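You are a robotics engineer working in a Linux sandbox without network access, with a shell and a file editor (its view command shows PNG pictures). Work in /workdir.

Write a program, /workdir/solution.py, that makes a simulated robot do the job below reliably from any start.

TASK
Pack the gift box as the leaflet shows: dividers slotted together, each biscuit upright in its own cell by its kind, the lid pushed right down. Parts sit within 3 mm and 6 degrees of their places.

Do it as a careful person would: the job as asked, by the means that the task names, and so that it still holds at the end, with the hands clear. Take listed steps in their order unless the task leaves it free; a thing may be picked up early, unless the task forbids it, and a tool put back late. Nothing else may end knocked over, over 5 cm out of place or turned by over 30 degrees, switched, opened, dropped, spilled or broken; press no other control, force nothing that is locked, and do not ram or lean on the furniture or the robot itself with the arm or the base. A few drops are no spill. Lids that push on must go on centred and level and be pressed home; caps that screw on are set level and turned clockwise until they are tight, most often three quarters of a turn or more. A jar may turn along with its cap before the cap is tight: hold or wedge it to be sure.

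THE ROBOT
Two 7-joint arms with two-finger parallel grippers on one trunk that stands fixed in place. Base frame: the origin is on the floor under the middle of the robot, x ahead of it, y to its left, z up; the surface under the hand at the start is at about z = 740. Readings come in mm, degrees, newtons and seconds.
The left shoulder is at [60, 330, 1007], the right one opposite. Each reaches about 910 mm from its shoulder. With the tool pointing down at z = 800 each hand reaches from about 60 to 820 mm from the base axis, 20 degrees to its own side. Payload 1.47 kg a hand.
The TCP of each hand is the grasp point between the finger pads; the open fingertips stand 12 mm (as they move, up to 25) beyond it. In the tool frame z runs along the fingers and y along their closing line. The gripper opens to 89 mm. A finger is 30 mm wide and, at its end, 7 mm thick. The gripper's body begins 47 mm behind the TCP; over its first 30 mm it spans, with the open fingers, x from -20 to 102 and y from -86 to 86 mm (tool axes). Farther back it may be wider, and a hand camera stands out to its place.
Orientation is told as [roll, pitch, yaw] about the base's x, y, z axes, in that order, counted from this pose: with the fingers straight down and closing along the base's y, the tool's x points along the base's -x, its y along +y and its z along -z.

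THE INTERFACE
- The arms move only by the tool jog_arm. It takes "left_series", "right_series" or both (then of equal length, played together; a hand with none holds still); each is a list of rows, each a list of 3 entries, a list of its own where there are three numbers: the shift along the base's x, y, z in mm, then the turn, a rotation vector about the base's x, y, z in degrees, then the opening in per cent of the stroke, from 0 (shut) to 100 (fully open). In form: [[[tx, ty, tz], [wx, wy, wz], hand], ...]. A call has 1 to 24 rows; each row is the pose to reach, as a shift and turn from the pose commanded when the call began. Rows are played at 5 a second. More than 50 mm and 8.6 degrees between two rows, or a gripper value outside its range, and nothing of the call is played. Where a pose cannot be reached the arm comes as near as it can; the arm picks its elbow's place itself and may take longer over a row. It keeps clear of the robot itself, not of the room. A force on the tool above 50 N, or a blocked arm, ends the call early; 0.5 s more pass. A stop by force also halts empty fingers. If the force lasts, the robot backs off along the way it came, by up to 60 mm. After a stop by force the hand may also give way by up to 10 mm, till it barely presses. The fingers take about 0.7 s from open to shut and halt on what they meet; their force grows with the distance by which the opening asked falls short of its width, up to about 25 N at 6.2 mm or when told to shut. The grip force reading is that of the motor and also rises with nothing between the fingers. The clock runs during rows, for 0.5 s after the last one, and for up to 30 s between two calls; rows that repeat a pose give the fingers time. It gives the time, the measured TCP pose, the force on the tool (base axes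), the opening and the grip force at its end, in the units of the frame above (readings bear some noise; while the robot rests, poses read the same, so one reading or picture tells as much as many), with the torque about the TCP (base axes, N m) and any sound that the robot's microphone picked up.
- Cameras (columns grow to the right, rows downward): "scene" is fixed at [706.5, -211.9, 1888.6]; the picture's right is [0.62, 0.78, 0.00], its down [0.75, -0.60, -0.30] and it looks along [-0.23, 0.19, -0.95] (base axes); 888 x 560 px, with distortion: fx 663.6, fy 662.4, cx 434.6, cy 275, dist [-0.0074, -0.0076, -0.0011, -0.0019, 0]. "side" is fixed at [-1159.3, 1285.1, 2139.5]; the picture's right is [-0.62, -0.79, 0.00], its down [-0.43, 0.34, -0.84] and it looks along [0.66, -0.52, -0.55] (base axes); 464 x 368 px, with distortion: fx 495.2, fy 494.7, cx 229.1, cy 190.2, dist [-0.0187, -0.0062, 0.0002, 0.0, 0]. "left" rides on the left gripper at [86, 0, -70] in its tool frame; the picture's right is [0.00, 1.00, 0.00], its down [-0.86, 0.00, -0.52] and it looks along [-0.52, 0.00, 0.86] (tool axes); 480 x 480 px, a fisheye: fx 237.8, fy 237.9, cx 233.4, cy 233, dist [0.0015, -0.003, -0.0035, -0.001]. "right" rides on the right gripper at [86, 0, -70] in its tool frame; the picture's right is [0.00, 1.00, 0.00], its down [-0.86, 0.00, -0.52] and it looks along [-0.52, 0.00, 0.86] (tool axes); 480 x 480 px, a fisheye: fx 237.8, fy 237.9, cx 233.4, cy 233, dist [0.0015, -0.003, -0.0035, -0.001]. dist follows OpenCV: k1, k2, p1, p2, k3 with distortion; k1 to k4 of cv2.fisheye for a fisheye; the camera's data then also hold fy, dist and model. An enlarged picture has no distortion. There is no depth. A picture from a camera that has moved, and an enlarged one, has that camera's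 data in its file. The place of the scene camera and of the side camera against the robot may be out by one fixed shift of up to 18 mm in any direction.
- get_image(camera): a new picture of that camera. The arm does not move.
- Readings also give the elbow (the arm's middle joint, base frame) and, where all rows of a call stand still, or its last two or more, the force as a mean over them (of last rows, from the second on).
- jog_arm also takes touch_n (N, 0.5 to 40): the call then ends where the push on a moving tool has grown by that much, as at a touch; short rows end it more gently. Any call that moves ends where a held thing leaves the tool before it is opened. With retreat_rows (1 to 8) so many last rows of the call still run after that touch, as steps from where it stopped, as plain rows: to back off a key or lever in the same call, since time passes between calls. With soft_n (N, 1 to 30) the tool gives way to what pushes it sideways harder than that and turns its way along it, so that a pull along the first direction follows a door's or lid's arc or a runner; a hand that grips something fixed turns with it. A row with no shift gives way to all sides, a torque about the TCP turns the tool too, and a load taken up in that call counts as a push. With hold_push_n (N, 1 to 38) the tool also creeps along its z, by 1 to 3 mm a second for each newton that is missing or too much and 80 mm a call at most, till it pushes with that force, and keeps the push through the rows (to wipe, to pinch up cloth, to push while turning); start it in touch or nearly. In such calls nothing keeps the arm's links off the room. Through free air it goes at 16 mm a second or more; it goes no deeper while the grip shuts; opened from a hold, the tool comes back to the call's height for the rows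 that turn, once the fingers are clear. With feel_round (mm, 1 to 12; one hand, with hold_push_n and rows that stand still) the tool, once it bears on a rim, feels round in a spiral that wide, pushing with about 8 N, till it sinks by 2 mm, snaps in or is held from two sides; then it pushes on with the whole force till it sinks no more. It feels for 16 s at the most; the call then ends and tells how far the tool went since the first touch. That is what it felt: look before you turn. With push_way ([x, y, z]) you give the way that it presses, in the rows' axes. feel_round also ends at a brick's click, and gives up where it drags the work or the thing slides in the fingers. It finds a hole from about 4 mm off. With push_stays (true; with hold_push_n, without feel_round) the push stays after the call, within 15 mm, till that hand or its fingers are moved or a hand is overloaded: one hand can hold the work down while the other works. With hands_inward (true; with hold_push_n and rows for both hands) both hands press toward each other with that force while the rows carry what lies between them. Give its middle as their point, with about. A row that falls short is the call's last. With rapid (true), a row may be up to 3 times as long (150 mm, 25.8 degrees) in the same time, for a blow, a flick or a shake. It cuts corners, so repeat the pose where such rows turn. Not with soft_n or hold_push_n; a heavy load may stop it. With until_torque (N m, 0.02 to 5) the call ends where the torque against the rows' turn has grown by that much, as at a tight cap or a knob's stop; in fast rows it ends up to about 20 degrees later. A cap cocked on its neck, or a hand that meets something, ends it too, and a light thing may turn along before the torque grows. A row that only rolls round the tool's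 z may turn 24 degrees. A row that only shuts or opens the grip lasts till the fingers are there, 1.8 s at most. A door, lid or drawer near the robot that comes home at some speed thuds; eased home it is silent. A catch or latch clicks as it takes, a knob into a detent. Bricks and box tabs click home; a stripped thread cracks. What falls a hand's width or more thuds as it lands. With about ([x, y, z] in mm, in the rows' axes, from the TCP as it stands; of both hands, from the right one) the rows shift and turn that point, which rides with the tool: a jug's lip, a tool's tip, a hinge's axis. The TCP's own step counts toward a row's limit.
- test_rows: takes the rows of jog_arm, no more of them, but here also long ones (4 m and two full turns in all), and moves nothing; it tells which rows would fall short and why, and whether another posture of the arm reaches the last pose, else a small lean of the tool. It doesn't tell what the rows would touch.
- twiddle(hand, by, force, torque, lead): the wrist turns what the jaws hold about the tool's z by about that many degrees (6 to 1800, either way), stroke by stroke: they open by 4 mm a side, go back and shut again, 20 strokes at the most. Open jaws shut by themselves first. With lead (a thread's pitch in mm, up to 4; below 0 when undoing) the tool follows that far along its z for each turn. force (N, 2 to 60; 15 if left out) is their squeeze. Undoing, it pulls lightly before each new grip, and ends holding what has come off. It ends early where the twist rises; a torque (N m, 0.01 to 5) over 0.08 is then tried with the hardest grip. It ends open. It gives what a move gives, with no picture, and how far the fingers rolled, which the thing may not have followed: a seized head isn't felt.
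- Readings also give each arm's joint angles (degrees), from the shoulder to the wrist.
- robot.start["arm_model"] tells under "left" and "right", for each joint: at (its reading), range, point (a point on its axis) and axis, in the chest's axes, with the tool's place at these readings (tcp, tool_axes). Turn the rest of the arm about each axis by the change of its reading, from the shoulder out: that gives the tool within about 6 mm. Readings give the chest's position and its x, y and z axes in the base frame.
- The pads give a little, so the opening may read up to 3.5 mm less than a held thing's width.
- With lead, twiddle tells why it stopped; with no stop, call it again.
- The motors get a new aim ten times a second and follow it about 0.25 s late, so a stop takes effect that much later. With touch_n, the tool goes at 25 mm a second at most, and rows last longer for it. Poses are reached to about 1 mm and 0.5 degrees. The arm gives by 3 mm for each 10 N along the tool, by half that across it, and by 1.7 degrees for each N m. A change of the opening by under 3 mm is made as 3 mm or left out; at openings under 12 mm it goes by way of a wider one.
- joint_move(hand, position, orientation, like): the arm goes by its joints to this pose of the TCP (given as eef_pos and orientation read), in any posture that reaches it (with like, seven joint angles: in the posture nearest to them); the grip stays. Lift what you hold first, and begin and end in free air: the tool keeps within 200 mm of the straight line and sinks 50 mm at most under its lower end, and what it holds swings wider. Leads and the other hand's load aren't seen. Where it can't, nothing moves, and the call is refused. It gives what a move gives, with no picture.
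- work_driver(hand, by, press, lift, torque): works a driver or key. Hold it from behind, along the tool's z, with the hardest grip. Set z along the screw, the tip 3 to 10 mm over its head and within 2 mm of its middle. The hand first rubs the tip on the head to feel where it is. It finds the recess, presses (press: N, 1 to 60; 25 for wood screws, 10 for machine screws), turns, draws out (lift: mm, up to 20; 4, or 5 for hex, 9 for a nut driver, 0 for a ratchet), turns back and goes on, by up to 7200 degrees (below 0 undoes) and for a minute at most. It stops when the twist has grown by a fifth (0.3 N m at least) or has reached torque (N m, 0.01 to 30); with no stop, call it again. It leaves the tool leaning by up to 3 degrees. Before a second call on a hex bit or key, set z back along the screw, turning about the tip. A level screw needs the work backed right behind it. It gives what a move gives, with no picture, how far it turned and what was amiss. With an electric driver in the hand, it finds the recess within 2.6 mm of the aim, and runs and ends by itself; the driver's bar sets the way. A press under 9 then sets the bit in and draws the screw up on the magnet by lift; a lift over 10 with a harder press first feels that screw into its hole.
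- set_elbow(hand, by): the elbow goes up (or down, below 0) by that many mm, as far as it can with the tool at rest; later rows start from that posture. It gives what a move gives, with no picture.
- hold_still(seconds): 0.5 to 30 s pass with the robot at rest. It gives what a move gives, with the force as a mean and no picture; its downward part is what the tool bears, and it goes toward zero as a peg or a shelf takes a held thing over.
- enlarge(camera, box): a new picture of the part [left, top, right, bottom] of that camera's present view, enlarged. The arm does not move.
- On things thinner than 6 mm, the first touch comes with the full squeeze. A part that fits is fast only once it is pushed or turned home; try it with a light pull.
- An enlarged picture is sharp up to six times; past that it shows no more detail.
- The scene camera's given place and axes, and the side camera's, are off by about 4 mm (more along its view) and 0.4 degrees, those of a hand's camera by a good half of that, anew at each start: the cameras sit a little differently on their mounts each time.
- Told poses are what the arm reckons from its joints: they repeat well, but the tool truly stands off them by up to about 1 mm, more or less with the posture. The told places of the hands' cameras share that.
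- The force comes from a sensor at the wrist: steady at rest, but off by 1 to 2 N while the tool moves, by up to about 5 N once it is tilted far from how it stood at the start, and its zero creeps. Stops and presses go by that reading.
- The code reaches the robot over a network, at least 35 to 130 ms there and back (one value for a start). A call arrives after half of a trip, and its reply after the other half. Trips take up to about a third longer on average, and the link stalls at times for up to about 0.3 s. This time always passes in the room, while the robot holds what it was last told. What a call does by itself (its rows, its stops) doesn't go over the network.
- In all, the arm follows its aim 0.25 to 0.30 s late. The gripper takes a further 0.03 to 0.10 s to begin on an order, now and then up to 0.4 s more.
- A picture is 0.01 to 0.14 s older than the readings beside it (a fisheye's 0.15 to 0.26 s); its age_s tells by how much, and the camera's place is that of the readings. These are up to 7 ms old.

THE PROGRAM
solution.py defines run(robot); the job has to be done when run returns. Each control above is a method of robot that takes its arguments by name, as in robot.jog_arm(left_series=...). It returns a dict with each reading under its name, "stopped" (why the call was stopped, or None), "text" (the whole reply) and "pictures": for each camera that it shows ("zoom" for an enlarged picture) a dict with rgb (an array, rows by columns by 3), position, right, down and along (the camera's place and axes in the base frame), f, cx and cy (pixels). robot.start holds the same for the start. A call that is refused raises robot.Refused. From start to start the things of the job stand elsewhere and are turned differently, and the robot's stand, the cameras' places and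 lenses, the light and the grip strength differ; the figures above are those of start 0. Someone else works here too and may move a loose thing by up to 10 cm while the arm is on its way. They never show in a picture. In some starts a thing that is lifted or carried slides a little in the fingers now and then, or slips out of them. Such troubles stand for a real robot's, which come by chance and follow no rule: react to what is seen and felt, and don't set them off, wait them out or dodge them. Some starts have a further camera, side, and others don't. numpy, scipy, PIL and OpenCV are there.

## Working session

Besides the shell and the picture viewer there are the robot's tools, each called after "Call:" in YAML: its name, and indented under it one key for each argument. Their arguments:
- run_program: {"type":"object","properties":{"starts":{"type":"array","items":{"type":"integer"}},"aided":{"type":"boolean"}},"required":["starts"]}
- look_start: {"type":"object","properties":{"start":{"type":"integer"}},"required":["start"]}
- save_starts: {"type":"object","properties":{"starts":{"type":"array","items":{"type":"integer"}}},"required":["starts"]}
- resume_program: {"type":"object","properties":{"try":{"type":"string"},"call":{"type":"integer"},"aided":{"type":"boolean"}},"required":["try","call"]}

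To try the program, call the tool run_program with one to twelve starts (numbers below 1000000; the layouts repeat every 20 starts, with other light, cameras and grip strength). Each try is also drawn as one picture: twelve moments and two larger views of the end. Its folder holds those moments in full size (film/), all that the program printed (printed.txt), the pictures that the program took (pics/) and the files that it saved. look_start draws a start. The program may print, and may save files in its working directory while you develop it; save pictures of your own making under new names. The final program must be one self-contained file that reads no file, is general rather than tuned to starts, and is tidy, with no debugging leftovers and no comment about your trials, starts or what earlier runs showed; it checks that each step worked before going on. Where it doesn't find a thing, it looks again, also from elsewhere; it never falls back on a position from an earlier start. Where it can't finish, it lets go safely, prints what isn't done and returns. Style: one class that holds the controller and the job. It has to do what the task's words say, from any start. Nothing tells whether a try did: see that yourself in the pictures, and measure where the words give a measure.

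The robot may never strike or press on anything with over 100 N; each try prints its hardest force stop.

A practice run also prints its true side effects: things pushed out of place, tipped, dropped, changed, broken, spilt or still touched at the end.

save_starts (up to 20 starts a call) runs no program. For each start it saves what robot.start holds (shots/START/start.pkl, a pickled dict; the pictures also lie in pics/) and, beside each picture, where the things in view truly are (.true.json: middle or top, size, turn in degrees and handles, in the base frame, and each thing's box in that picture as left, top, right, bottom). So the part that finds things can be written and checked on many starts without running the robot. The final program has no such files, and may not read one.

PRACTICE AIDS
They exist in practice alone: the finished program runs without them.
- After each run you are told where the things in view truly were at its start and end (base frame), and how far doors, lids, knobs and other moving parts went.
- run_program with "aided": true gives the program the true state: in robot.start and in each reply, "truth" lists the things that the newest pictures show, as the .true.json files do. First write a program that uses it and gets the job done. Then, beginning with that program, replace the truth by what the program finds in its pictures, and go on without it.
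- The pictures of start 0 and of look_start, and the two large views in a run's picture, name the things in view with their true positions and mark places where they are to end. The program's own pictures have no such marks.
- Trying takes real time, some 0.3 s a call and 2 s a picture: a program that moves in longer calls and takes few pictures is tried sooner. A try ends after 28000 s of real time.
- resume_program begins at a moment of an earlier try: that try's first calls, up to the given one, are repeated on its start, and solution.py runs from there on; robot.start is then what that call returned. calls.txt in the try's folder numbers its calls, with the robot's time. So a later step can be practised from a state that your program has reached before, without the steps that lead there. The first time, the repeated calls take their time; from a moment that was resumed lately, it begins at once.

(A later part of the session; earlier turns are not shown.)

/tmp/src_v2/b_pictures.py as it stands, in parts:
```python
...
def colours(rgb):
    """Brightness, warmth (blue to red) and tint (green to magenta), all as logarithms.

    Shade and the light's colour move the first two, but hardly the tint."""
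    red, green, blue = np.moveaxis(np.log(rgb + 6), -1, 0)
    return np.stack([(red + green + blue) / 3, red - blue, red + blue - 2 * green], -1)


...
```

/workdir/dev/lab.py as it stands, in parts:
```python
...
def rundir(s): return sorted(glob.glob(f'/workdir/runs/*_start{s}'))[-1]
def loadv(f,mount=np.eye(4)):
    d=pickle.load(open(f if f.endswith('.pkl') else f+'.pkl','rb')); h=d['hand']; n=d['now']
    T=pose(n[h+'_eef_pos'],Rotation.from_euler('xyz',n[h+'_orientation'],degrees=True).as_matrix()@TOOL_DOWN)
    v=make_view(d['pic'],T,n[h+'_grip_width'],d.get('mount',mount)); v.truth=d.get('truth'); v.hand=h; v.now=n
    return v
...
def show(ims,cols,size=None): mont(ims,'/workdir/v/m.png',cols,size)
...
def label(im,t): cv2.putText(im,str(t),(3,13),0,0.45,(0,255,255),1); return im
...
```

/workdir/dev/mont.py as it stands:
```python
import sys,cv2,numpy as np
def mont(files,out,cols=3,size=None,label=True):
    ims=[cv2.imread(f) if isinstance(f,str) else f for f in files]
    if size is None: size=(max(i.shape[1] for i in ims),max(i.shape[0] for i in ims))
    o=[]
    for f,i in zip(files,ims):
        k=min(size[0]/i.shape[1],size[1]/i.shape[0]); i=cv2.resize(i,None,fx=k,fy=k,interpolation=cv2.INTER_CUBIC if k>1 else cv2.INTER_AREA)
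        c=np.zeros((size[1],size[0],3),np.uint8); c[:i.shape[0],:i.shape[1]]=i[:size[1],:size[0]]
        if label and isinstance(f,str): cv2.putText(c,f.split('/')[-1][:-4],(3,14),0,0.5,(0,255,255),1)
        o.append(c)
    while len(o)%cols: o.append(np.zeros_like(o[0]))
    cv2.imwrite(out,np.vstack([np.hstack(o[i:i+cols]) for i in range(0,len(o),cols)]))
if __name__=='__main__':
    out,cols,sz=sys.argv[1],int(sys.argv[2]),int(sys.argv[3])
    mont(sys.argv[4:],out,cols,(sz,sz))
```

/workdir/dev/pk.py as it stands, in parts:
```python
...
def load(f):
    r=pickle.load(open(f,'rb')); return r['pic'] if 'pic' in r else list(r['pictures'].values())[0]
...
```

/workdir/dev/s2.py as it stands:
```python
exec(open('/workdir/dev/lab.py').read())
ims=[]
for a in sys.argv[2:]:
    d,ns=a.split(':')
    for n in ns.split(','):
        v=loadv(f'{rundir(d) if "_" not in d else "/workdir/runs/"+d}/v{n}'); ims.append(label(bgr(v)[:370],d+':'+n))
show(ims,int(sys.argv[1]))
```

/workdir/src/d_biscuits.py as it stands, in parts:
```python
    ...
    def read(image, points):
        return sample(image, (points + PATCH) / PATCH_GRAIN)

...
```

```bash
cd /workdir; grep -v "fit_shape\|see_box\|lift_elbow" runs/022_start75/log.txt | cut -c1-170 | grep -n "turn_biscuit\|drag\|Not\|centre_b\|pack_\|put_lid\|stopped" | head -70; cat runs/022_start75/printed.txt | tail
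```

```text
23:  44.5 > pack_dividers
35:  64.6   call 40 right [513.4, -12.2, 773.4] [-0.3, 0.2, -109.7] F [0.2, 0.0, 0.4] M [0.1, -0.03, -0.01] w 2.3 stopped in row 18 (right hand): the force on the tool chang
36:  69.1   call 41 right [513.8, -11.9, 773.4] [-0.3, 0.2, -109.7] F [-0.2, -0.2, 0.4] M [0.09, -0.04, 0.01] w 2.3 stopped in row 2 (right hand): the force on the tool chan
53:  89.0   call 58 right [562.8, -29.5, 773.3] [0.1, 0.1, -110.0] F [-0.1, -0.2, 0.1] M [0.04, -0.04, 0.0] w 2.3 stopped in row 18 (right hand): the force on the tool chang
54:  93.6   call 59 right [562.6, -29.8, 773.3] [0.1, 0.1, -110.0] F [-0.3, -0.2, -0.1] M [0.04, -0.06, 0.0] w 2.3 stopped in row 2 (right hand): the force on the tool chang
71: 113.3   call 76 right [539.8, -20.6, 773.5] [-0.1, 0.1, -19.7] F [-0.3, 0.2, 0.6] M [-0.01, -0.14, 0.04] w 2.3 stopped in row 18 (right hand): the force on the tool chan
72: 117.8   call 77 right [540.0, -20.4, 773.2] [-0.1, 0.0, -19.8] F [-0.4, -0.1, 0.3] M [-0.01, -0.04, 0.01] w 2.3 stopped in row 2 (right hand): the force on the tool chan
89: 138.2   call 94 right [557.8, 28.1, 773.4] [-0.5, 0.1, -19.6] F [0.1, 0.3, 0.1] M [-0.02, -0.06, 0.04] w 2.3 stopped in row 18 (right hand): the force on the tool change
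90: 142.7   call 95 right [558.1, 28.2, 773.5] [-0.5, 0.1, -19.7] F [-0.2, 0.0, 0.3] M [-0.02, -0.05, 0.01] w 2.3 stopped in row 2 (right hand): the force on the tool change
107: 163.2   call 112 right [523.2, -69.7, 773.7] [0.2, -0.2, -20.3] F [0.0, 0.0, 0.1] M [0.0, -0.03, 0.02] w 2.3 stopped in row 18 (right hand): the force on the tool change
108: 167.8   call 113 right [523.2, -69.5, 773.7] [0.2, -0.2, -20.3] F [-0.1, 0.0, 0.2] M [-0.01, -0.01, 0.01] w 2.3 stopped in row 2 (right hand): the force on the tool chan
115: 174.1 < pack_dividers = None
116: 174.1 > pack_biscuits
241: 299.5   call 214 left [514.7, 67.3, 802.6] [0.2, 0.0, 80.5] F [0.0, -0.3, 0.2] M [0.07, 0.04, -0.02] w 57.8 stopped in row 3 (left hand): the force on the tool changed b
278: 328.8   call 236 left [526.6, 62.5, 787.9] [25.7, -1.6, 73.3] F [0.5, -1.0, 1.1] M [0.16, 0.07, -0.1] w 57.8 stopped in row 7 (left hand): the force on the tool changed 
326: 363.7 > turn_biscuit left T(0.1 0.0 21.1|0.0 t0.0) chocolate
336: 388.9 < turn_biscuit = T(0.3 0.0 21.4|-90.1 t0.0)
517: 590.2   call 427 left [587.1, 177.7, 801.2] [0.2, 0.0, 70.5] F [0.5, -0.3, 0.7] M [0.03, 0.05, -0.01] w 58.5 stopped in row 4 (left hand): the force on the tool changed 
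575: 663.0 > centre_biscuits left
580: 664.7 > drag_biscuit left [507.5 -94.  760. ] [510.6 -94.6 760. ]
582: 673.0 < drag_biscuit = None
587: 675.2 > drag_biscuit left [464.7 -76.9 760. ] [464.6 -75.  760. ]
589: 683.7 < drag_biscuit = None
590: 683.7 > drag_biscuit left [510.8 -93.4 760. ] [512.5 -92.7 760. ]
592: 691.9 < drag_biscuit = None
601: 695.7 > drag_biscuit left [574.7 -62.8 760. ] [577.2 -62.2 760. ]
603: 704.8 < drag_biscuit = None
604: 704.8 > drag_biscuit left [478.5 -28.9 760. ] [481.6 -26.8 760. ]
606: 713.6 < drag_biscuit = None
615: 717.5 > drag_biscuit left [495.   19.7 760. ] [498.5  20.4 760. ]
617: 726.1 < drag_biscuit = None
618: 726.1 > drag_biscuit left [592.  -14.8 760. ] [594.2 -14.8 760. ]
620: 734.2 < drag_biscuit = None
621: 734.2 > drag_biscuit left [546.8   5.7 760. ] [546.3   2.8 760. ]
623: 742.0 < drag_biscuit = None
632: 745.9 > drag_biscuit left [514.   69.2 760. ] [516.4  68.5 760. ]
634: 754.1 < drag_biscuit = None
635: 754.1 > drag_biscuit left [563.5  52.9 760. ] [564.3  50.9 760. ]
637: 761.9 < drag_biscuit = None
642: 764.1 < centre_biscuits = None
643: 764.1 < pack_biscuits = None
644: 764.1 > pack_lid
655: 783.7 > put_lid_on right T(0.1 0.0 51.3|-0.0 t0.2)
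657: 787.3   call 573 right [539.9, -19.4, 812.1] [-0.6, -0.2, -109.9] F [0.4, 0.2, -0.6] M [0.02, 0.07, -0.01] w 17.9 stopped in row 10 (right hand): the force on the tool c
658: 789.9   call 574 right [540.0, -19.2, 812.1] [-0.6, -0.2, -109.9] F [-0.3, 0.2, -1.3] M [-0.04, -0.06, 0.0] w 17.9 stopped in row 4 (right hand): the force on the tool c
663: 796.0 < put_lid_on = True
664: 796.0 < pack_lid = None
```

```bash
cd /workdir; sed -n 325,350p runs/021_start56/log.txt | cut -c1-200; echo; grep -n "" runs/021_start56/calls.txt | sed -n 218,232p | cut -c1-260; echo; sed -n 1334,1341p runs/021_start56/log.txt | cut -c1-200;  sed -n 1426,1432p runs/021_start56/log.txt | cut -c1-200;  sed -n 1558,1565p runs/021_start56/log.txt | cut -c1-200; grep -c "< take_biscuit = T" runs/021_start56/log.txt;  grep -c "> take_biscuit" runs/021_start56/log.txt
```

```text
 321.0   seek_biscuits v55 = [[chocolate [732.5 177.9 768. ]] [None [228.5 197.9 768. ]] [pistachio [402.5 211.9 768. ]] [pistachio [650.5 219.9 768. ]] [pistachio [570.5 221.9 768. ]] [None [702.5 25
 321.0   fit_biscuit [v55] vanilla [476.5 341.9 768. ] = B(vanilla [477.6 338.9 777.4] t0 s0.57)
 321.0 < find_biscuit = [left B(vanilla [477.6 338.9 777.4] t0 s0.57)]
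 321.0 > measure_biscuit left B(vanilla [477.6 338.9 777.4] t0 s0.57)
 324.1   look v56 call 215 left T(371.9 314.9 860.1|80.4 t0.2) w 58.0 J3 -3
 326.2   look v57 call 217 left T(570.3 283.5 859.5|81.0 t0.1) w 58.0 J3 -2
 327.9   look v58 call 219 left T(477.4 338.6 850.0|80.5 t0.2) w 58.0 J3 -5
 327.9   fit_biscuit [v56 v57 v58] vanilla [477.6 338.9 777.4] = B(vanilla [477.8 339.6 766.4] t0 s0.75)
 327.9   fit_biscuit [v56 v57 v58] vanilla [477.8 339.6 766.4] = B(vanilla [477.8 340.1 766.3] t6 s0.74)
 327.9 < measure_biscuit = B(vanilla [477.8 339.6 766.4] t0 s0.75)
 327.9 > take_biscuit left B(vanilla [477.8 339.6 766.4] t0 s0.75)
 331.9   call 222 left [477.8, 339.1, 793.8] [0.0, 0.1, 50.5] F [-0.3, 0.1, -0.1] M [-0.02, -0.05, -0.01] w 58.0 
 338.4 < take_biscuit = T(-0.4 0.0 27.4|0.0 t0.1)
 338.4 > place_biscuit left vanilla T(-0.4 0.0 27.4|0.0 t0.1)
 342.1   look v59 call 228 left T(467.9 70.5 841.6|163.1 t0.1) w 39.2 J3 6 HELD vanilla s [-1.7  1.  27.6] yaw -48.1 tilt 0 F 9.7
 342.1 > see_box left v59
 342.1   fit_shape [v59] S212 T(541.0 48.3 740.0|163.1 t0.0) = None
 342.1 > find_box left v59
 342.1   fit_shape [v59] S212 T(542.6 46.9 740.0|162.0 t0.0) = None
 342.1   seek_frame v59 = None
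 342.1   call 229 left [472.9, 91.8, 927.1] [0.0, 0.2, 135.0] F [0.0, -0.2, -0.4] M [0.03, -0.01, -0.01] w 34.4 stopped in row 4 (left hand): the held thing left the tool; the commanded pose is now th
 344.2   look v60 call 230 left T(472.9 91.8 927.1|135.0 t0.2) w 34.4 J3 8
 344.2   fit_shape [v60] S212 T(542.7 48.6 740.0|162.0 t0.0) = T(541.6 48.7 740.5|163.3 t0.0)
 344.2   seek_frame v60 = T(541.6 48.7 740.5|163.3 t0.0)
 344.2 < find_box = None
 344.2 < see_box = False

218:218 327.9 s jog_arm
219:219 328.1 s get_image
220:220 330.8 s jog_arm
221:221 331.9 s jog_arm
222:222 333.9 s jog_arm
223:223 335.0 s jog_arm
224:224 336.1 s jog_arm
225:225 337.2 s jog_arm
226:226 338.4 s jog_arm
227:227 342.1 s jog_arm
228:228 342.3 s get_image
229:229 344.2 s jog_arm
230:230 344.3 s get_image
231:231 346.5 s jog_arm
232:232 346.6 s get_image

1364.7   look v236 call 997 left T(386.9 301.3 851.8|80.5 t0.1) w 58.4 J3 -5
1364.7   fit_biscuit [v234 v235 v236] vanilla [387.  301.2 779.1] = B(vanilla [383.5 300.3 766.8] t0 s0.76)
1364.7   fit_biscuit [v234 v235 v236] vanilla [383.5 300.3 766.8] = B(vanilla [383.5 300.9 766.8] t9 s0.75)
1364.7 < measure_biscuit = B(vanilla [383.5 300.3 766.8] t0 s0.76)
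1364.7 > take_biscuit left B(vanilla [383.5 300.3 766.8] t0 s0.76)
1368.4   call 1000 left [384.0, 300.9, 794.2] [-0.2, 0.3, 80.5] F [0.4, 0.3, 0.2] M [-0.05, 0.07, -0.03] w 58.4 
1373.7   call 1004 left [383.9, 300.5, 841.8] [-0.3, 0.0, 80.5] F [0.5, 0.5, -0.1] M [-0.08, 0.09, -0.03] w 34.0 stopped in row 3 (left hand): the held thing left the tool; the commanded pose is now t
1375.3 < take_biscuit = None
1457.1 > see_box left v252
1457.1   fit_shape [v252] S212 T(541.5 48.2 740.0|163.1 t0.0) = T(541.8 48.0 740.0|163.1 t0.0)
1457.1 < see_box = True
1458.4   call 1071 left [469.9, 70.0, 827.9] [0.0, 0.3, 163.5] F [0.5, 0.4, 0.7] M [-0.05, 0.06, -0.04] w 39.2 stopped in row 3 (left hand): the force on the tool changed by as much as was asked; the 
1459.6 < place_biscuit = None
1460.7   call 1073 left [526.0, 216.8, 848.3] [0.1, 0.2, 118.3] F [0.3, 0.4, 0.1] M [-0.07, 0.05, -0.03] w 34.0 stopped in row 7 (left hand): the held thing left the tool; the commanded pose is now th
1462.5   call 1074 left [526.3, 216.9, 799.1] [0.0, 0.2, 118.3] F [-0.1, 0.3, 0.0] M [-0.04, -0.01, -0.03] w 34.0 stopped in row 15 (left hand): the force on the tool changed by as much as was asked; 
1590.3   call 1165 left [469.1, 69.5, 830.4] [0.2, -0.3, 163.3] F [0.4, 0.3, 1.6] M [-0.05, 0.04, -0.03] w 40.0 stopped in row 3 (left hand): the force on the tool changed by as much as was asked; the
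1593.7   look v275 call 1168 left T(468.6 71.3 843.4|162.7 t0.2) w 40.0 J3 6 HELD vanilla s [-1.1  1.8 29.4] yaw 54.3 tilt 2 F 9.8
1593.7 > see_box left v275
1593.7   fit_shape [v275] S212 T(541.5 48.2 740.0|163.1 t0.0) = T(541.9 48.1 740.0|163.1 t0.0)
1593.7 < see_box = True
1595.0   call 1170 left [469.1, 69.5, 830.4] [0.1, -0.3, 163.2] F [0.4, 0.4, 0.8] M [-0.04, 0.05, -0.04] w 40.0 stopped in row 3 (left hand): the force on the tool changed by as much as was asked; the
1596.2   call 1171 left [468.2, 70.1, 841.3] [0.2, -0.3, 163.2] F [0.7, 0.2, 0.0] M [-0.03, 0.1, -0.02] w 34.4 stopped in row 2 (left hand): the held thing left the tool; the commanded pose is now the
1597.2 < place_biscuit = None
31
32
```

```bash
cd /workdir; cat dev/placed.py; grep -n "look v" runs/022_start75/log.txt | tail -22 | cut -c1-140; python3 - <<'E'
import pickle
d=pickle.load(open('/workdir/runs/022_start75/v100.pkl','rb'))
for t in d['truth']: print(t)
E
```

```text
from lab import *
import re
allE=[]
for r in sys.argv[1:]:
    L=open(r+'/log.txt').read().split('\n'); E=[]
    for i,l in enumerate(L):
        if '< place_biscuit = True' not in l: continue
        j=max(k for k in range(i) if '> place_biscuit' in L[k])
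        n=int([re.search(r'look v(\d+)',x)[1] for x in L[j:i] if 'look v' in x][-1])
        rel=[x for x in L[j:i] if re.search(r'call \d+ \w+ \[',x)][-1]
        a=re.findall(r'\[(.*?)\]',rel); tcp=np.array(a[0].split(','),float); yaw=float(a[1].split(',')[2])
        d=pickle.load(open(f'{r}/v{n}.pkl','rb')); T=d['truth']
        if not T: continue
        tb=[t for t in T if t['name']=='gift box'][0]
        v=loadv(f'{r}/v{n}'); box=fit_shape([v],BOX_SHAPE,d['box'],(10,10,0,0,0,5))
        if box is None: box=d['box']
        TB=level(*tb['centre'],heading(box))
        t=min([t for t in T if 'bisc' in t['name']],key=lambda t:apart(t['centre'],tcp))
        if apart(t['centre'],tcp)>15: continue
        p=apply(inverse(TB),t['centre'])[:2]; cell=min([c for k in CELLS.values() for c in k],key=lambda c:apart(c,p))
        e=TB[:2,:2]@(p-cell); R=downward(0,0,0,yaw)[:2,:2]
        aim=tcp[:2]-apply(box,(*cell,0))[:2]
        E.append([*(R.T@e),*(R.T@aim)])
    E=np.array(E)
    if len(E): print(r[-7:],len(E),'err tool xy mean',E[:,:2].mean(0),'sd',E[:,:2].std(0),'max',np.linalg.norm(E[:,:2],axis=1).max().round(1),'| tcp-cell mean',E[:,2:].mean(0),'sd',E[:,2:].std(0),'| err-tcp',(E[:,:2]-E[:,2:]).mean(0),(E[:,:2]-E[:,2:]).std(0))
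710: 637.2   look v128 call 462 left T(499.9 205.6 1059.7|89.9 t0.1) w 46.4 J3 15
715: 641.3   look v129 call 464 left T(213.4 180.9 830.5|61.0 t0.1) w 57.8 J3 23
716: 643.1   look v130 call 466 left T(370.1 92.3 829.9|60.1 t0.1) w 57.8 J3 27
717: 644.5   look v131 call 468 left T(291.5 136.7 820.2|60.7 t0.2) w 57.8 J3 26
725: 655.9   look v132 call 476 left T(529.4 -44.4 836.4|69.9 t0.2) w 40.7 J3 40 HELD pistachio [-0.2  0.5 22.4] yaw 78.1 tilt 8 F 5.5
731: 663.0   look v133 call 482 left T(557.1 31.5 930.1|69.5 t0.3) w 47.5 J3 43
737: 664.7   look v134 call 484 left T(530.2 -41.7 869.9|69.8 t0.1) w 0.0 J3 41
747: 675.2   look v135 call 492 left T(529.0 -43.1 870.8|69.9 t0.2) w 0.0 J3 41
760: 694.0   look v136 call 505 left T(531.1 -41.3 870.9|70.1 t0.3) w 0.0 J3 40
767: 695.7   look v137 call 507 left T(549.9 7.2 869.6|69.6 t0.1) w 0.0 J3 40
780: 715.8   look v138 call 520 left T(548.2 7.3 869.7|69.8 t0.2) w 0.0 J3 39
787: 717.5   look v139 call 522 left T(566.1 54.4 869.8|69.8 t0.2) w 0.0 J3 38
803: 744.1   look v140 call 540 left T(565.7 55.2 870.2|69.8 t0.3) w 0.0 J3 37
810: 745.9   look v141 call 542 left T(583.1 102.1 870.1|69.8 t0.3) w 0.0 J3 36
823: 764.1   look v142 call 555 left T(583.4 102.9 869.3|69.9 t0.1) w 0.0 J3 35
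833: 769.9   look v143 call 558 right T(589.2 -39.5 930.2|-20.0 t0.1) w 39.9 J3 -13
840: 774.0   look v144 call 561 right T(419.9 -355.5 1059.8|-90.0 t0.1) w 39.9 J3 -1
844: 776.7   look v145 call 563 right T(580.0 -427.7 905.3|-88.4 t4.4) w 39.9 J3 -5
845: 778.0   look v146 call 565 right T(573.2 -365.0 842.0|-88.3 t4.4) w 39.9 J3 -3
851: 786.2   look v147 call 571 right T(540.3 -19.6 858.0|-109.4 t0.1) w 17.9 J3 7 HELD gift box [-1.9 -0.9 97. ] yaw -0.6 tilt 0 F 20.9
856: 794.6   look v148 call 578 right T(519.8 -77.3 921.7|-110.0 t0.2) w 40.3 J3 7
857: 796.0   look v149 call 580 right T(541.3 -20.3 857.8|-109.7 t0.1) w 40.3 J3 8
{'name': 'gift box', 'centre': [539.0, -21.0, 761.0], 'size': [212.0, 161.0, 42.0], 'yaw': -110.0, 'tilt': 0, 'foot_top_z': [740.0, 782.0]}
{'name': 'long divider', 'centre': [564.0, -30.0, 756.0], 'size': [204.0, 3.0, 24.0], 'yaw': -110.0, 'tilt': 0, 'foot_top_z': [744.0, 768.0]}
{'name': 'long divider', 'centre': [515.0, -12.0, 756.0], 'size': [204.0, 3.0, 24.0], 'yaw': -110.0, 'tilt': 0, 'foot_top_z': [744.0, 768.0]}
{'name': 'short divider', 'centre': [522.0, -70.0, 756.0], 'size': [153.0, 3.0, 24.0], 'yaw': -20.0, 'tilt': 0, 'foot_top_z': [744.0, 768.0]}
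{'name': 'short divider', 'centre': [557.0, 28.0, 756.0], 'size': [153.0, 3.0, 24.0], 'yaw': -20.0, 'tilt': 0, 'foot_top_z': [744.0, 768.0]}
{'name': 'short divider', 'centre': [539.0, -21.0, 756.0], 'size': [153.0, 3.0, 24.0], 'yaw': -20.0, 'tilt': 0, 'foot_top_z': [744.0, 768.0]}
{'name': 'chocolate sandwich biscuit', 'centre': [466.0, -77.0, 760.0], 'size': [42.0, 42.0, 32.0], 'yaw': -98.0, 'tilt': 0, 'foot_top_z': [744.0, 776.0]}
{'name': 'vanilla sandwich biscuit', 'centre': [575.0, -64.0, 814.0], 'size': [42.0, 42.0, 32.0], 'yaw': 64.0, 'tilt': 0, 'foot_top_z': [798.0, 830.0]}
{'name': 'pistachio sandwich biscuit', 'centre': [298.0, 137.0, 761.0], 'size': [42.0, 42.0, 32.0], 'yaw': -18.0, 'tilt': 22, 'foot_top_z': [736.0, 786.0]}
{'name': 'chocolate sandwich biscuit', 'centre': [516.0, 69.0, 760.0], 'size': [42.0, 42.0, 32.0], 'yaw': 139.0, 'tilt': 0, 'foot_top_z': [744.0, 776.0]}
{'name': 'vanilla sandwich biscuit', 'centre': [509.0, -93.0, 760.0], 'size': [42.0, 42.0, 32.0], 'yaw': 173.0, 'tilt': 0, 'foot_top_z': [744.0, 776.0]}
{'name': 'pistachio sandwich biscuit', 'centre': [381.0, 164.0, 766.0], 'size': [42.0, 42.0, 32.0], 'yaw': -50.0, 'tilt': 0, 'foot_top_z': [750.0, 782.0]}
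{'name': 'pistachio sandwich biscuit', 'centre': [467.0, 195.0, 766.0], 'size': [42.0, 42.0, 32.0], 'yaw': -113.0, 'tilt': 0, 'foot_top_z': [750.0, 782.0]}
{'name': 'vanilla sandwich biscuit', 'centre': [564.0, 52.0, 760.0], 'size': [42.0, 42.0, 32.0], 'yaw': -125.0, 'tilt': 0, 'foot_top_z': [744.0, 776.0]}
{'name': 'chocolate sandwich biscuit', 'centre': [560.0, -110.0, 760.0], 'size': [42.0, 42.0, 32.0], 'yaw': 172.0, 'tilt': 0, 'foot_top_z': [744.0, 776.0]}
{'name': 'pistachio sandwich biscuit', 'centre': [588.0, 179.0, 766.0], 'size': [42.0, 42.0, 32.0], 'yaw': 40.0, 'tilt': 0, 'foot_top_z': [750.0, 782.0]}
```

```bash
cd /workdir; grep -h "DROP\|DATA" runs/022_start{67,71,68,60,61}/log.txt | cut -c1-260; python3 dev/s2.py 4 67:14,15,16,17 67:28,29,36,37 71:23,24,31,32
```

```text
  69.3 DROP 14 (np.float64(216.52991932368366), {'name': 'long divider', 'centre': [362.0, -144.0, 754.0], 'size': [204.0, 3.0, 24.0], 'yaw': -115.0, 'tilt': 87, 'foot_top_z': [740.0, 769.0]})
  76.5 DATA divider 204 [15, 16, 17, 18]
 108.4 DROP 27 (np.float64(279.0904037956217), {'name': 'short divider', 'centre': [492.0, -89.0, 782.0], 'size': [153.0, 3.0, 24.0], 'yaw': -76.0, 'tilt': 91, 'foot_top_z': [773.0, 791.0]})
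 115.7 DATA divider 153 [28, 29, 30, 31]
 135.3 DROP 35 (np.float64(119.24243731534378), {'name': 'short divider', 'centre': [422.0, -215.0, 759.0], 'size': [153.0, 3.0, 24.0], 'yaw': -82.0, 'tilt': 49, 'foot_top_z': [750.0, 768.0]})
 143.2 DATA divider 153 [36, 37, 38, 39]
 160.9 DROP 43 (np.float64(109.10889834071403), {'name': 'short divider', 'centre': [359.0, -261.0, 763.0], 'size': [153.0, 3.0, 24.0], 'yaw': -91.0, 'tilt': 80, 'foot_top_z': [759.0, 766.0]})
 168.3 DATA divider 153 [44, 45, 46, 47]
 119.9 DROP 22 (np.float64(387.19419305583966), {'name': 'short divider', 'centre': [523.0, -9.0, 774.0], 'size': [153.0, 3.0, 24.0], 'yaw': -15.0, 'tilt': 91, 'foot_top_z': [763.0, 786.0]})
 126.4 DATA divider 153 [23, 24, 25, 26]
 142.7 DROP 30 (np.float64(109.05255888325765), {'name': 'short divider', 'centre': [368.0, -276.0, 761.0], 'size': [153.0, 3.0, 24.0], 'yaw': -93.0, 'tilt': 90, 'foot_top_z': [760.0, 762.0]})
 149.1 DATA divider 153 [31, 32, 33, 34]
  68.3 DROP 14 (np.float64(146.44222209522357), {'name': 'long divider', 'centre': [265.0, -224.0, 758.0], 'size': [204.0, 3.0, 24.0], 'yaw': -92.0, 'tilt': 127, 'foot_top_z': [750.0, 766.0]})
 313.4 DROP 60 vanilla (np.float64(181.34229919647663), {'name': 'vanilla sandwich biscuit', 'centre': [589.0, 105.0, 764.0], 'size': [42.0, 42.0, 32.0], 'yaw': -107.0, 'tilt': 76, 'foot_top_z': [731.0, 797.0]})
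 319.9 DATA biscuit vanilla [61, 62, 63, 64]
 342.5 DROP 70 vanilla (np.float64(135.21148537234984), {'name': 'vanilla sandwich biscuit', 'centre': [472.0, 11.0, 764.0], 'size': [42.0, 42.0, 32.0], 'yaw': -138.0, 'tilt': 76, 'foot_top_z': [735.0, 793.0]})
 348.9 DATA biscuit vanilla [71, 72, 73, 74]
 372.4 DROP 80 vanilla (np.float64(135.01281945936836), {'name': 'vanilla sandwich biscuit', 'centre': [511.0, 106.0, 763.0], 'size': [42.0, 42.0, 32.0], 'yaw': 144.0, 'tilt': 133, 'foot_top_z': [733.0, 793.0]})
 378.8 DATA biscuit vanilla [81, 82, 83, 84]
 401.5 DROP 90 vanilla (np.float64(1.0), {'name': 'vanilla sandwich biscuit', 'centre': [511.0, 106.0, 763.0], 'size': [42.0, 42.0, 32.0], 'yaw': 144.0, 'tilt': 134, 'foot_top_z': [733.0, 793.0]})
 408.3 DATA biscuit vanilla [91, 92, 93, 94]
 432.5 DROP 100 pistachio (np.float64(154.74750551564324), {'name': 'pistachio sandwich biscuit', 'centre': [611.0, 90.0, 789.0], 'size': [42.0, 42.0, 32.0], 'yaw': 86.0, 'tilt': 43, 'foot_top_z': [757.0, 821.0]})
 439.3 DATA biscuit pistachio [101, 102, 103, 104]
 325.2 DROP 60 vanilla (np.float64(261.13798865347576), {'name': 'vanilla sandwich biscuit', 'centre': [425.0, 125.0, 764.0], 'size': [42.0, 42.0, 32.0], 'yaw': 123.0, 'tilt': 127, 'foot_top_z': [734.0, 794.0]})
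 331.3 DATA biscuit vanilla [61, 62, 63, 64]
 353.6 DROP 70 vanilla (np.float64(129.74011537017762), {'name': 'vanilla sandwich biscuit', 'centre': [480.0, 184.0, 764.0], 'size': [42.0, 42.0, 32.0], 'yaw': 110.0, 'tilt': 76, 'foot_top_z': [731.0, 797.0]})
 359.4 DATA biscuit vanilla [71, 72, 73, 74]
```

View /workdir/v/m.png

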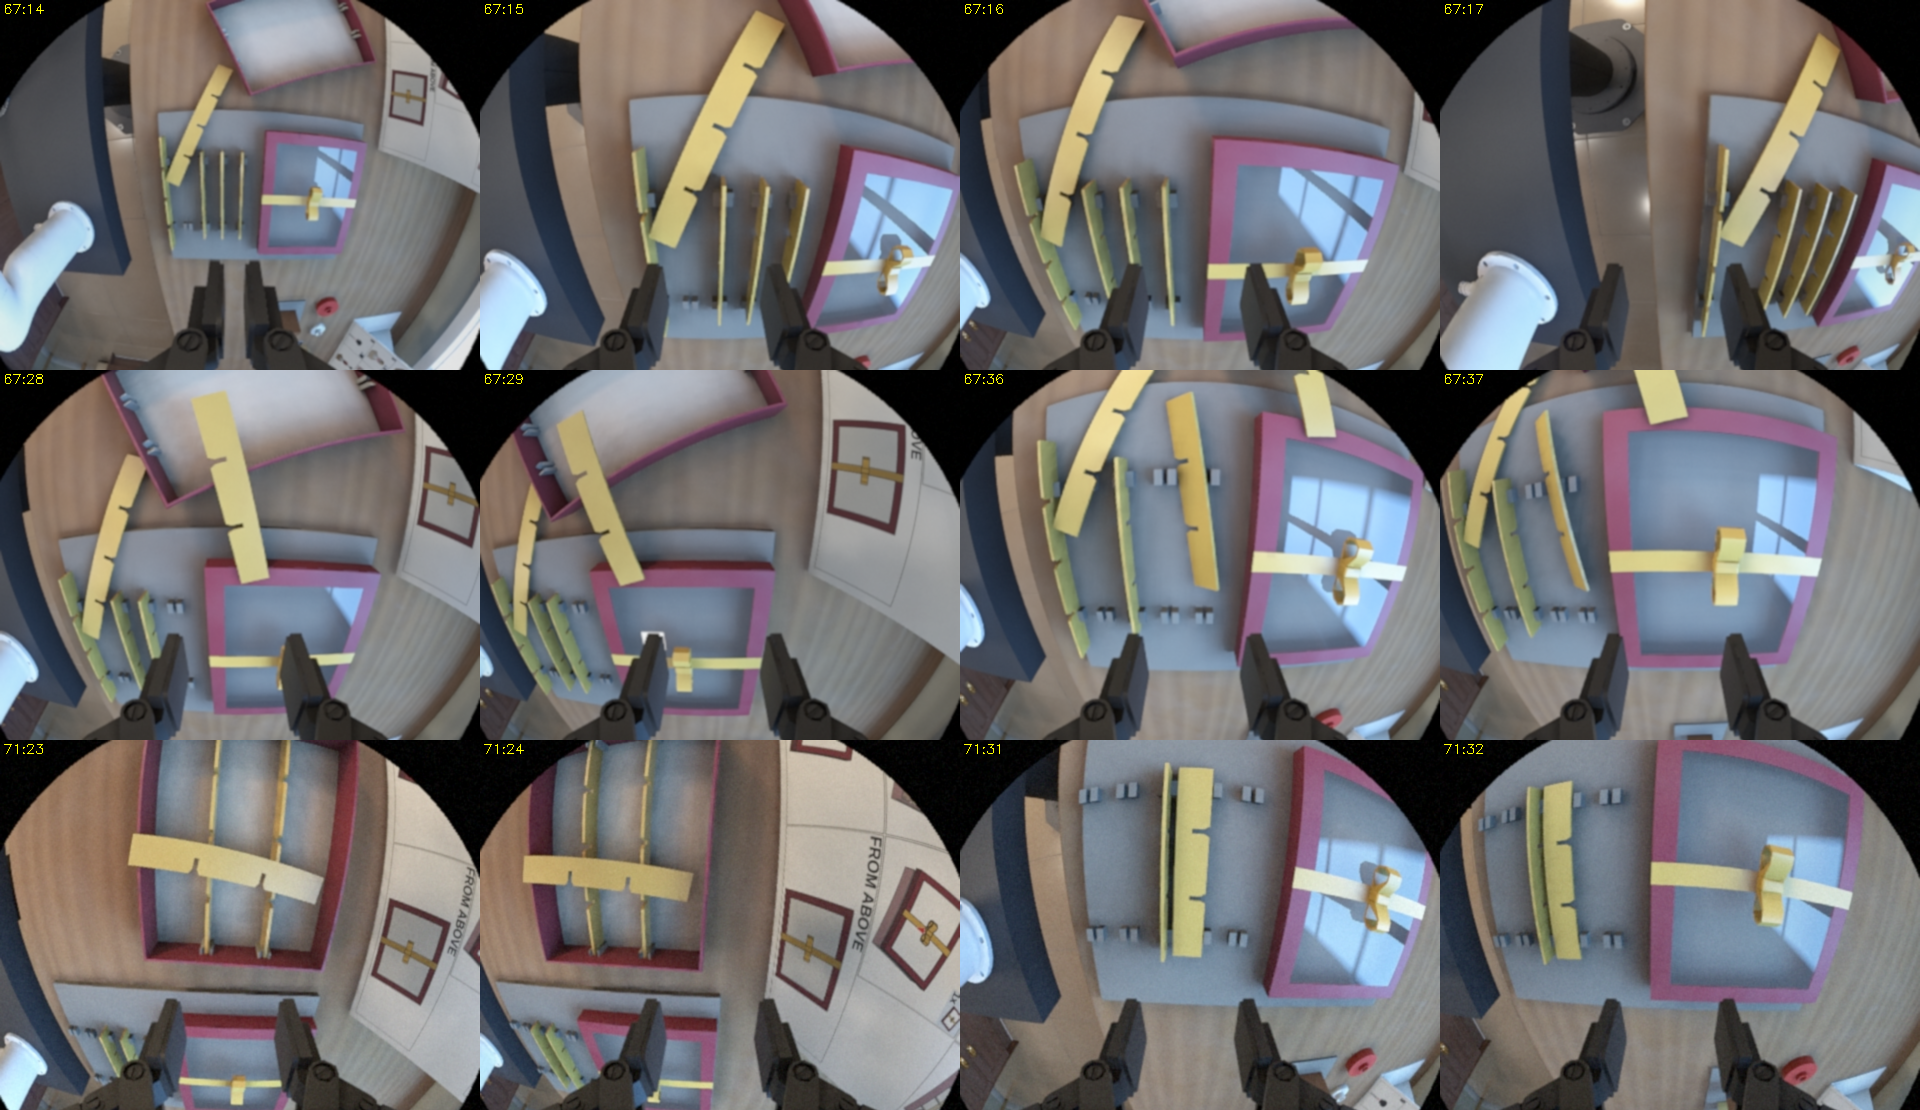

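```bash
cd /workdir; cat > dev/u1.py <<'E'
exec(open('/workdir/dev/lab.py').read())
ims=[]
for a in sys.argv[2:]:
    d,ns=a.split(':')
    for n in ns.split(','):
        v=loadv(f'{rundir(d) if "_" not in d else "/workdir/runs/"+d}/v{n}')
        t=colours(v.rgb)[...,2]
        im=cv2.applyColorMap(np.uint8(np.clip(-t/0.5,-0.2,1)*212+43),cv2.COLORMAP_JET)
        ims.append(label(im[:370],d+':'+n))
show(ims,int(sys.argv[1]))
E
python3 dev/u1.py 4 67:14,15,28,36 71:22,23,31,32 77:16,17,22 021_start44:21
```

```text
(no output)
```

View /workdir/v/m.png

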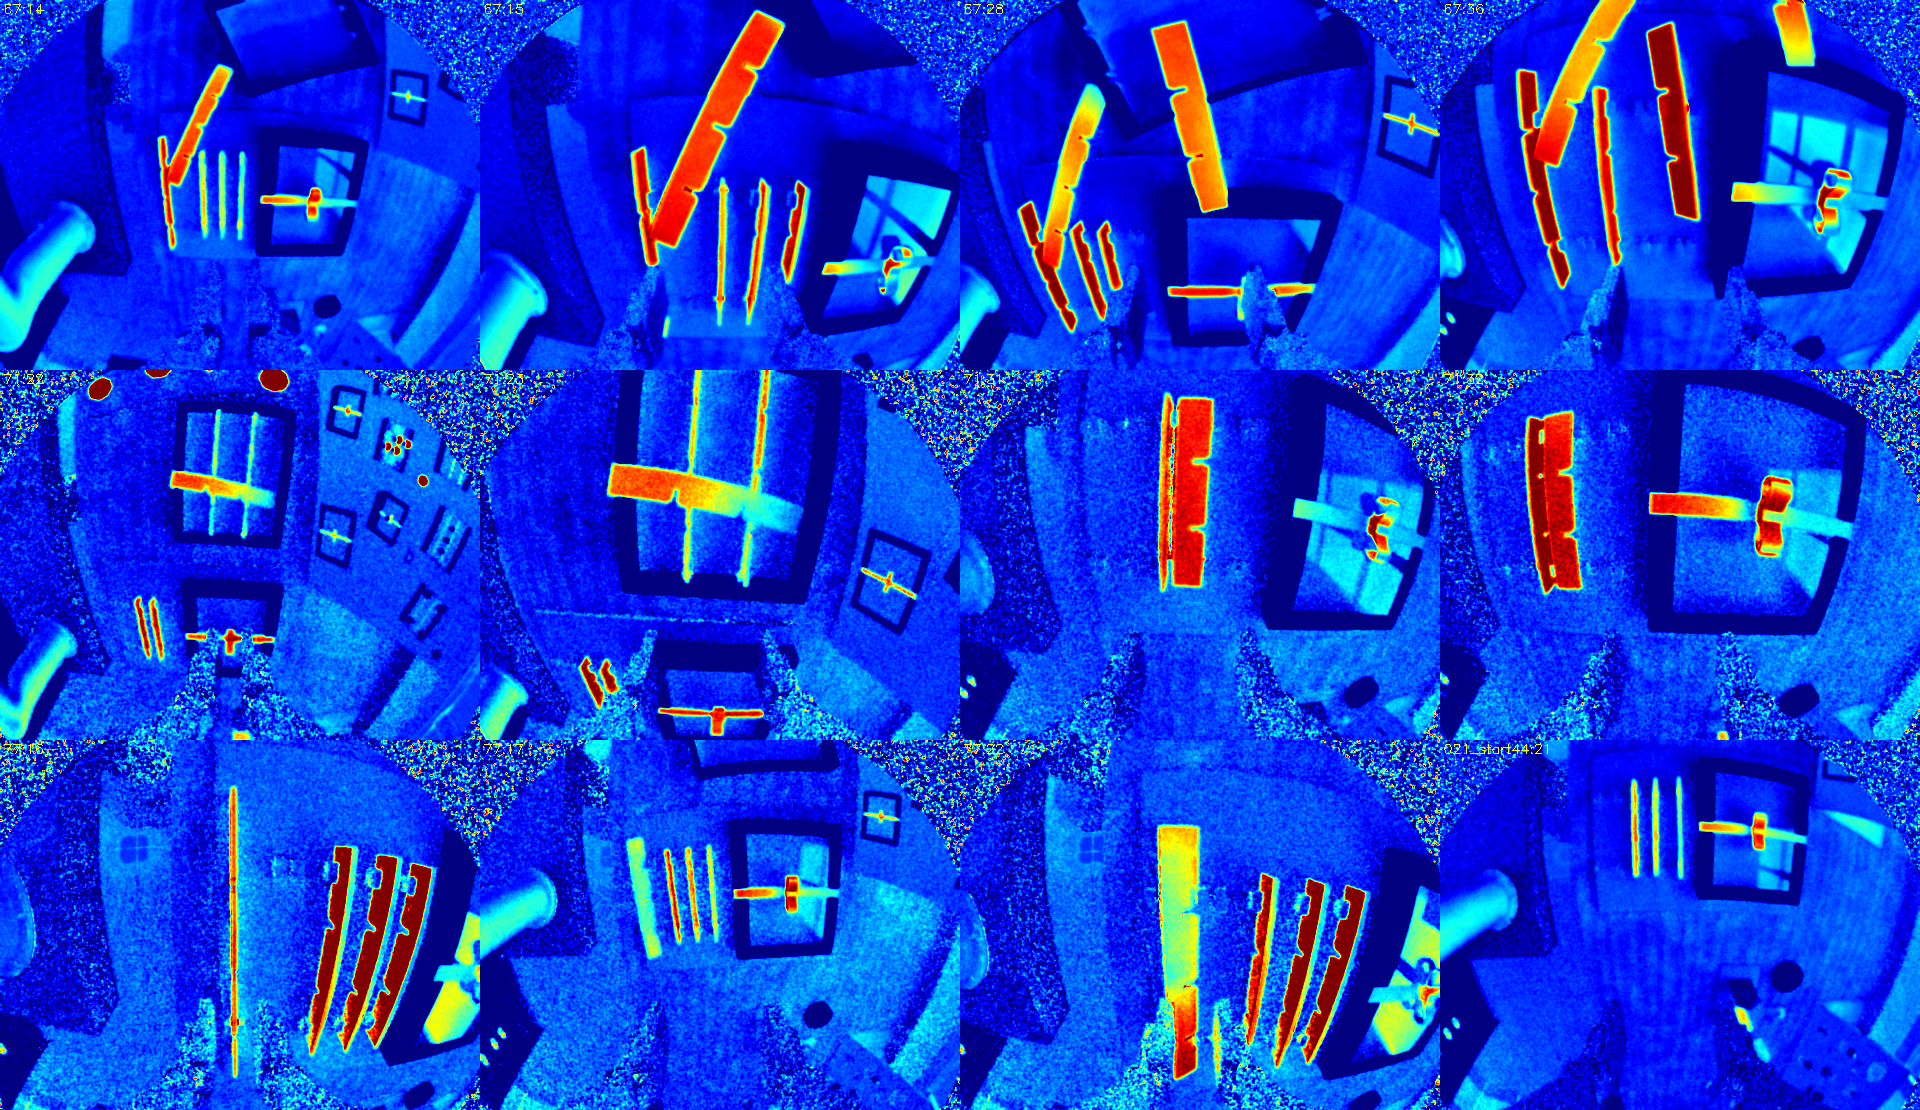

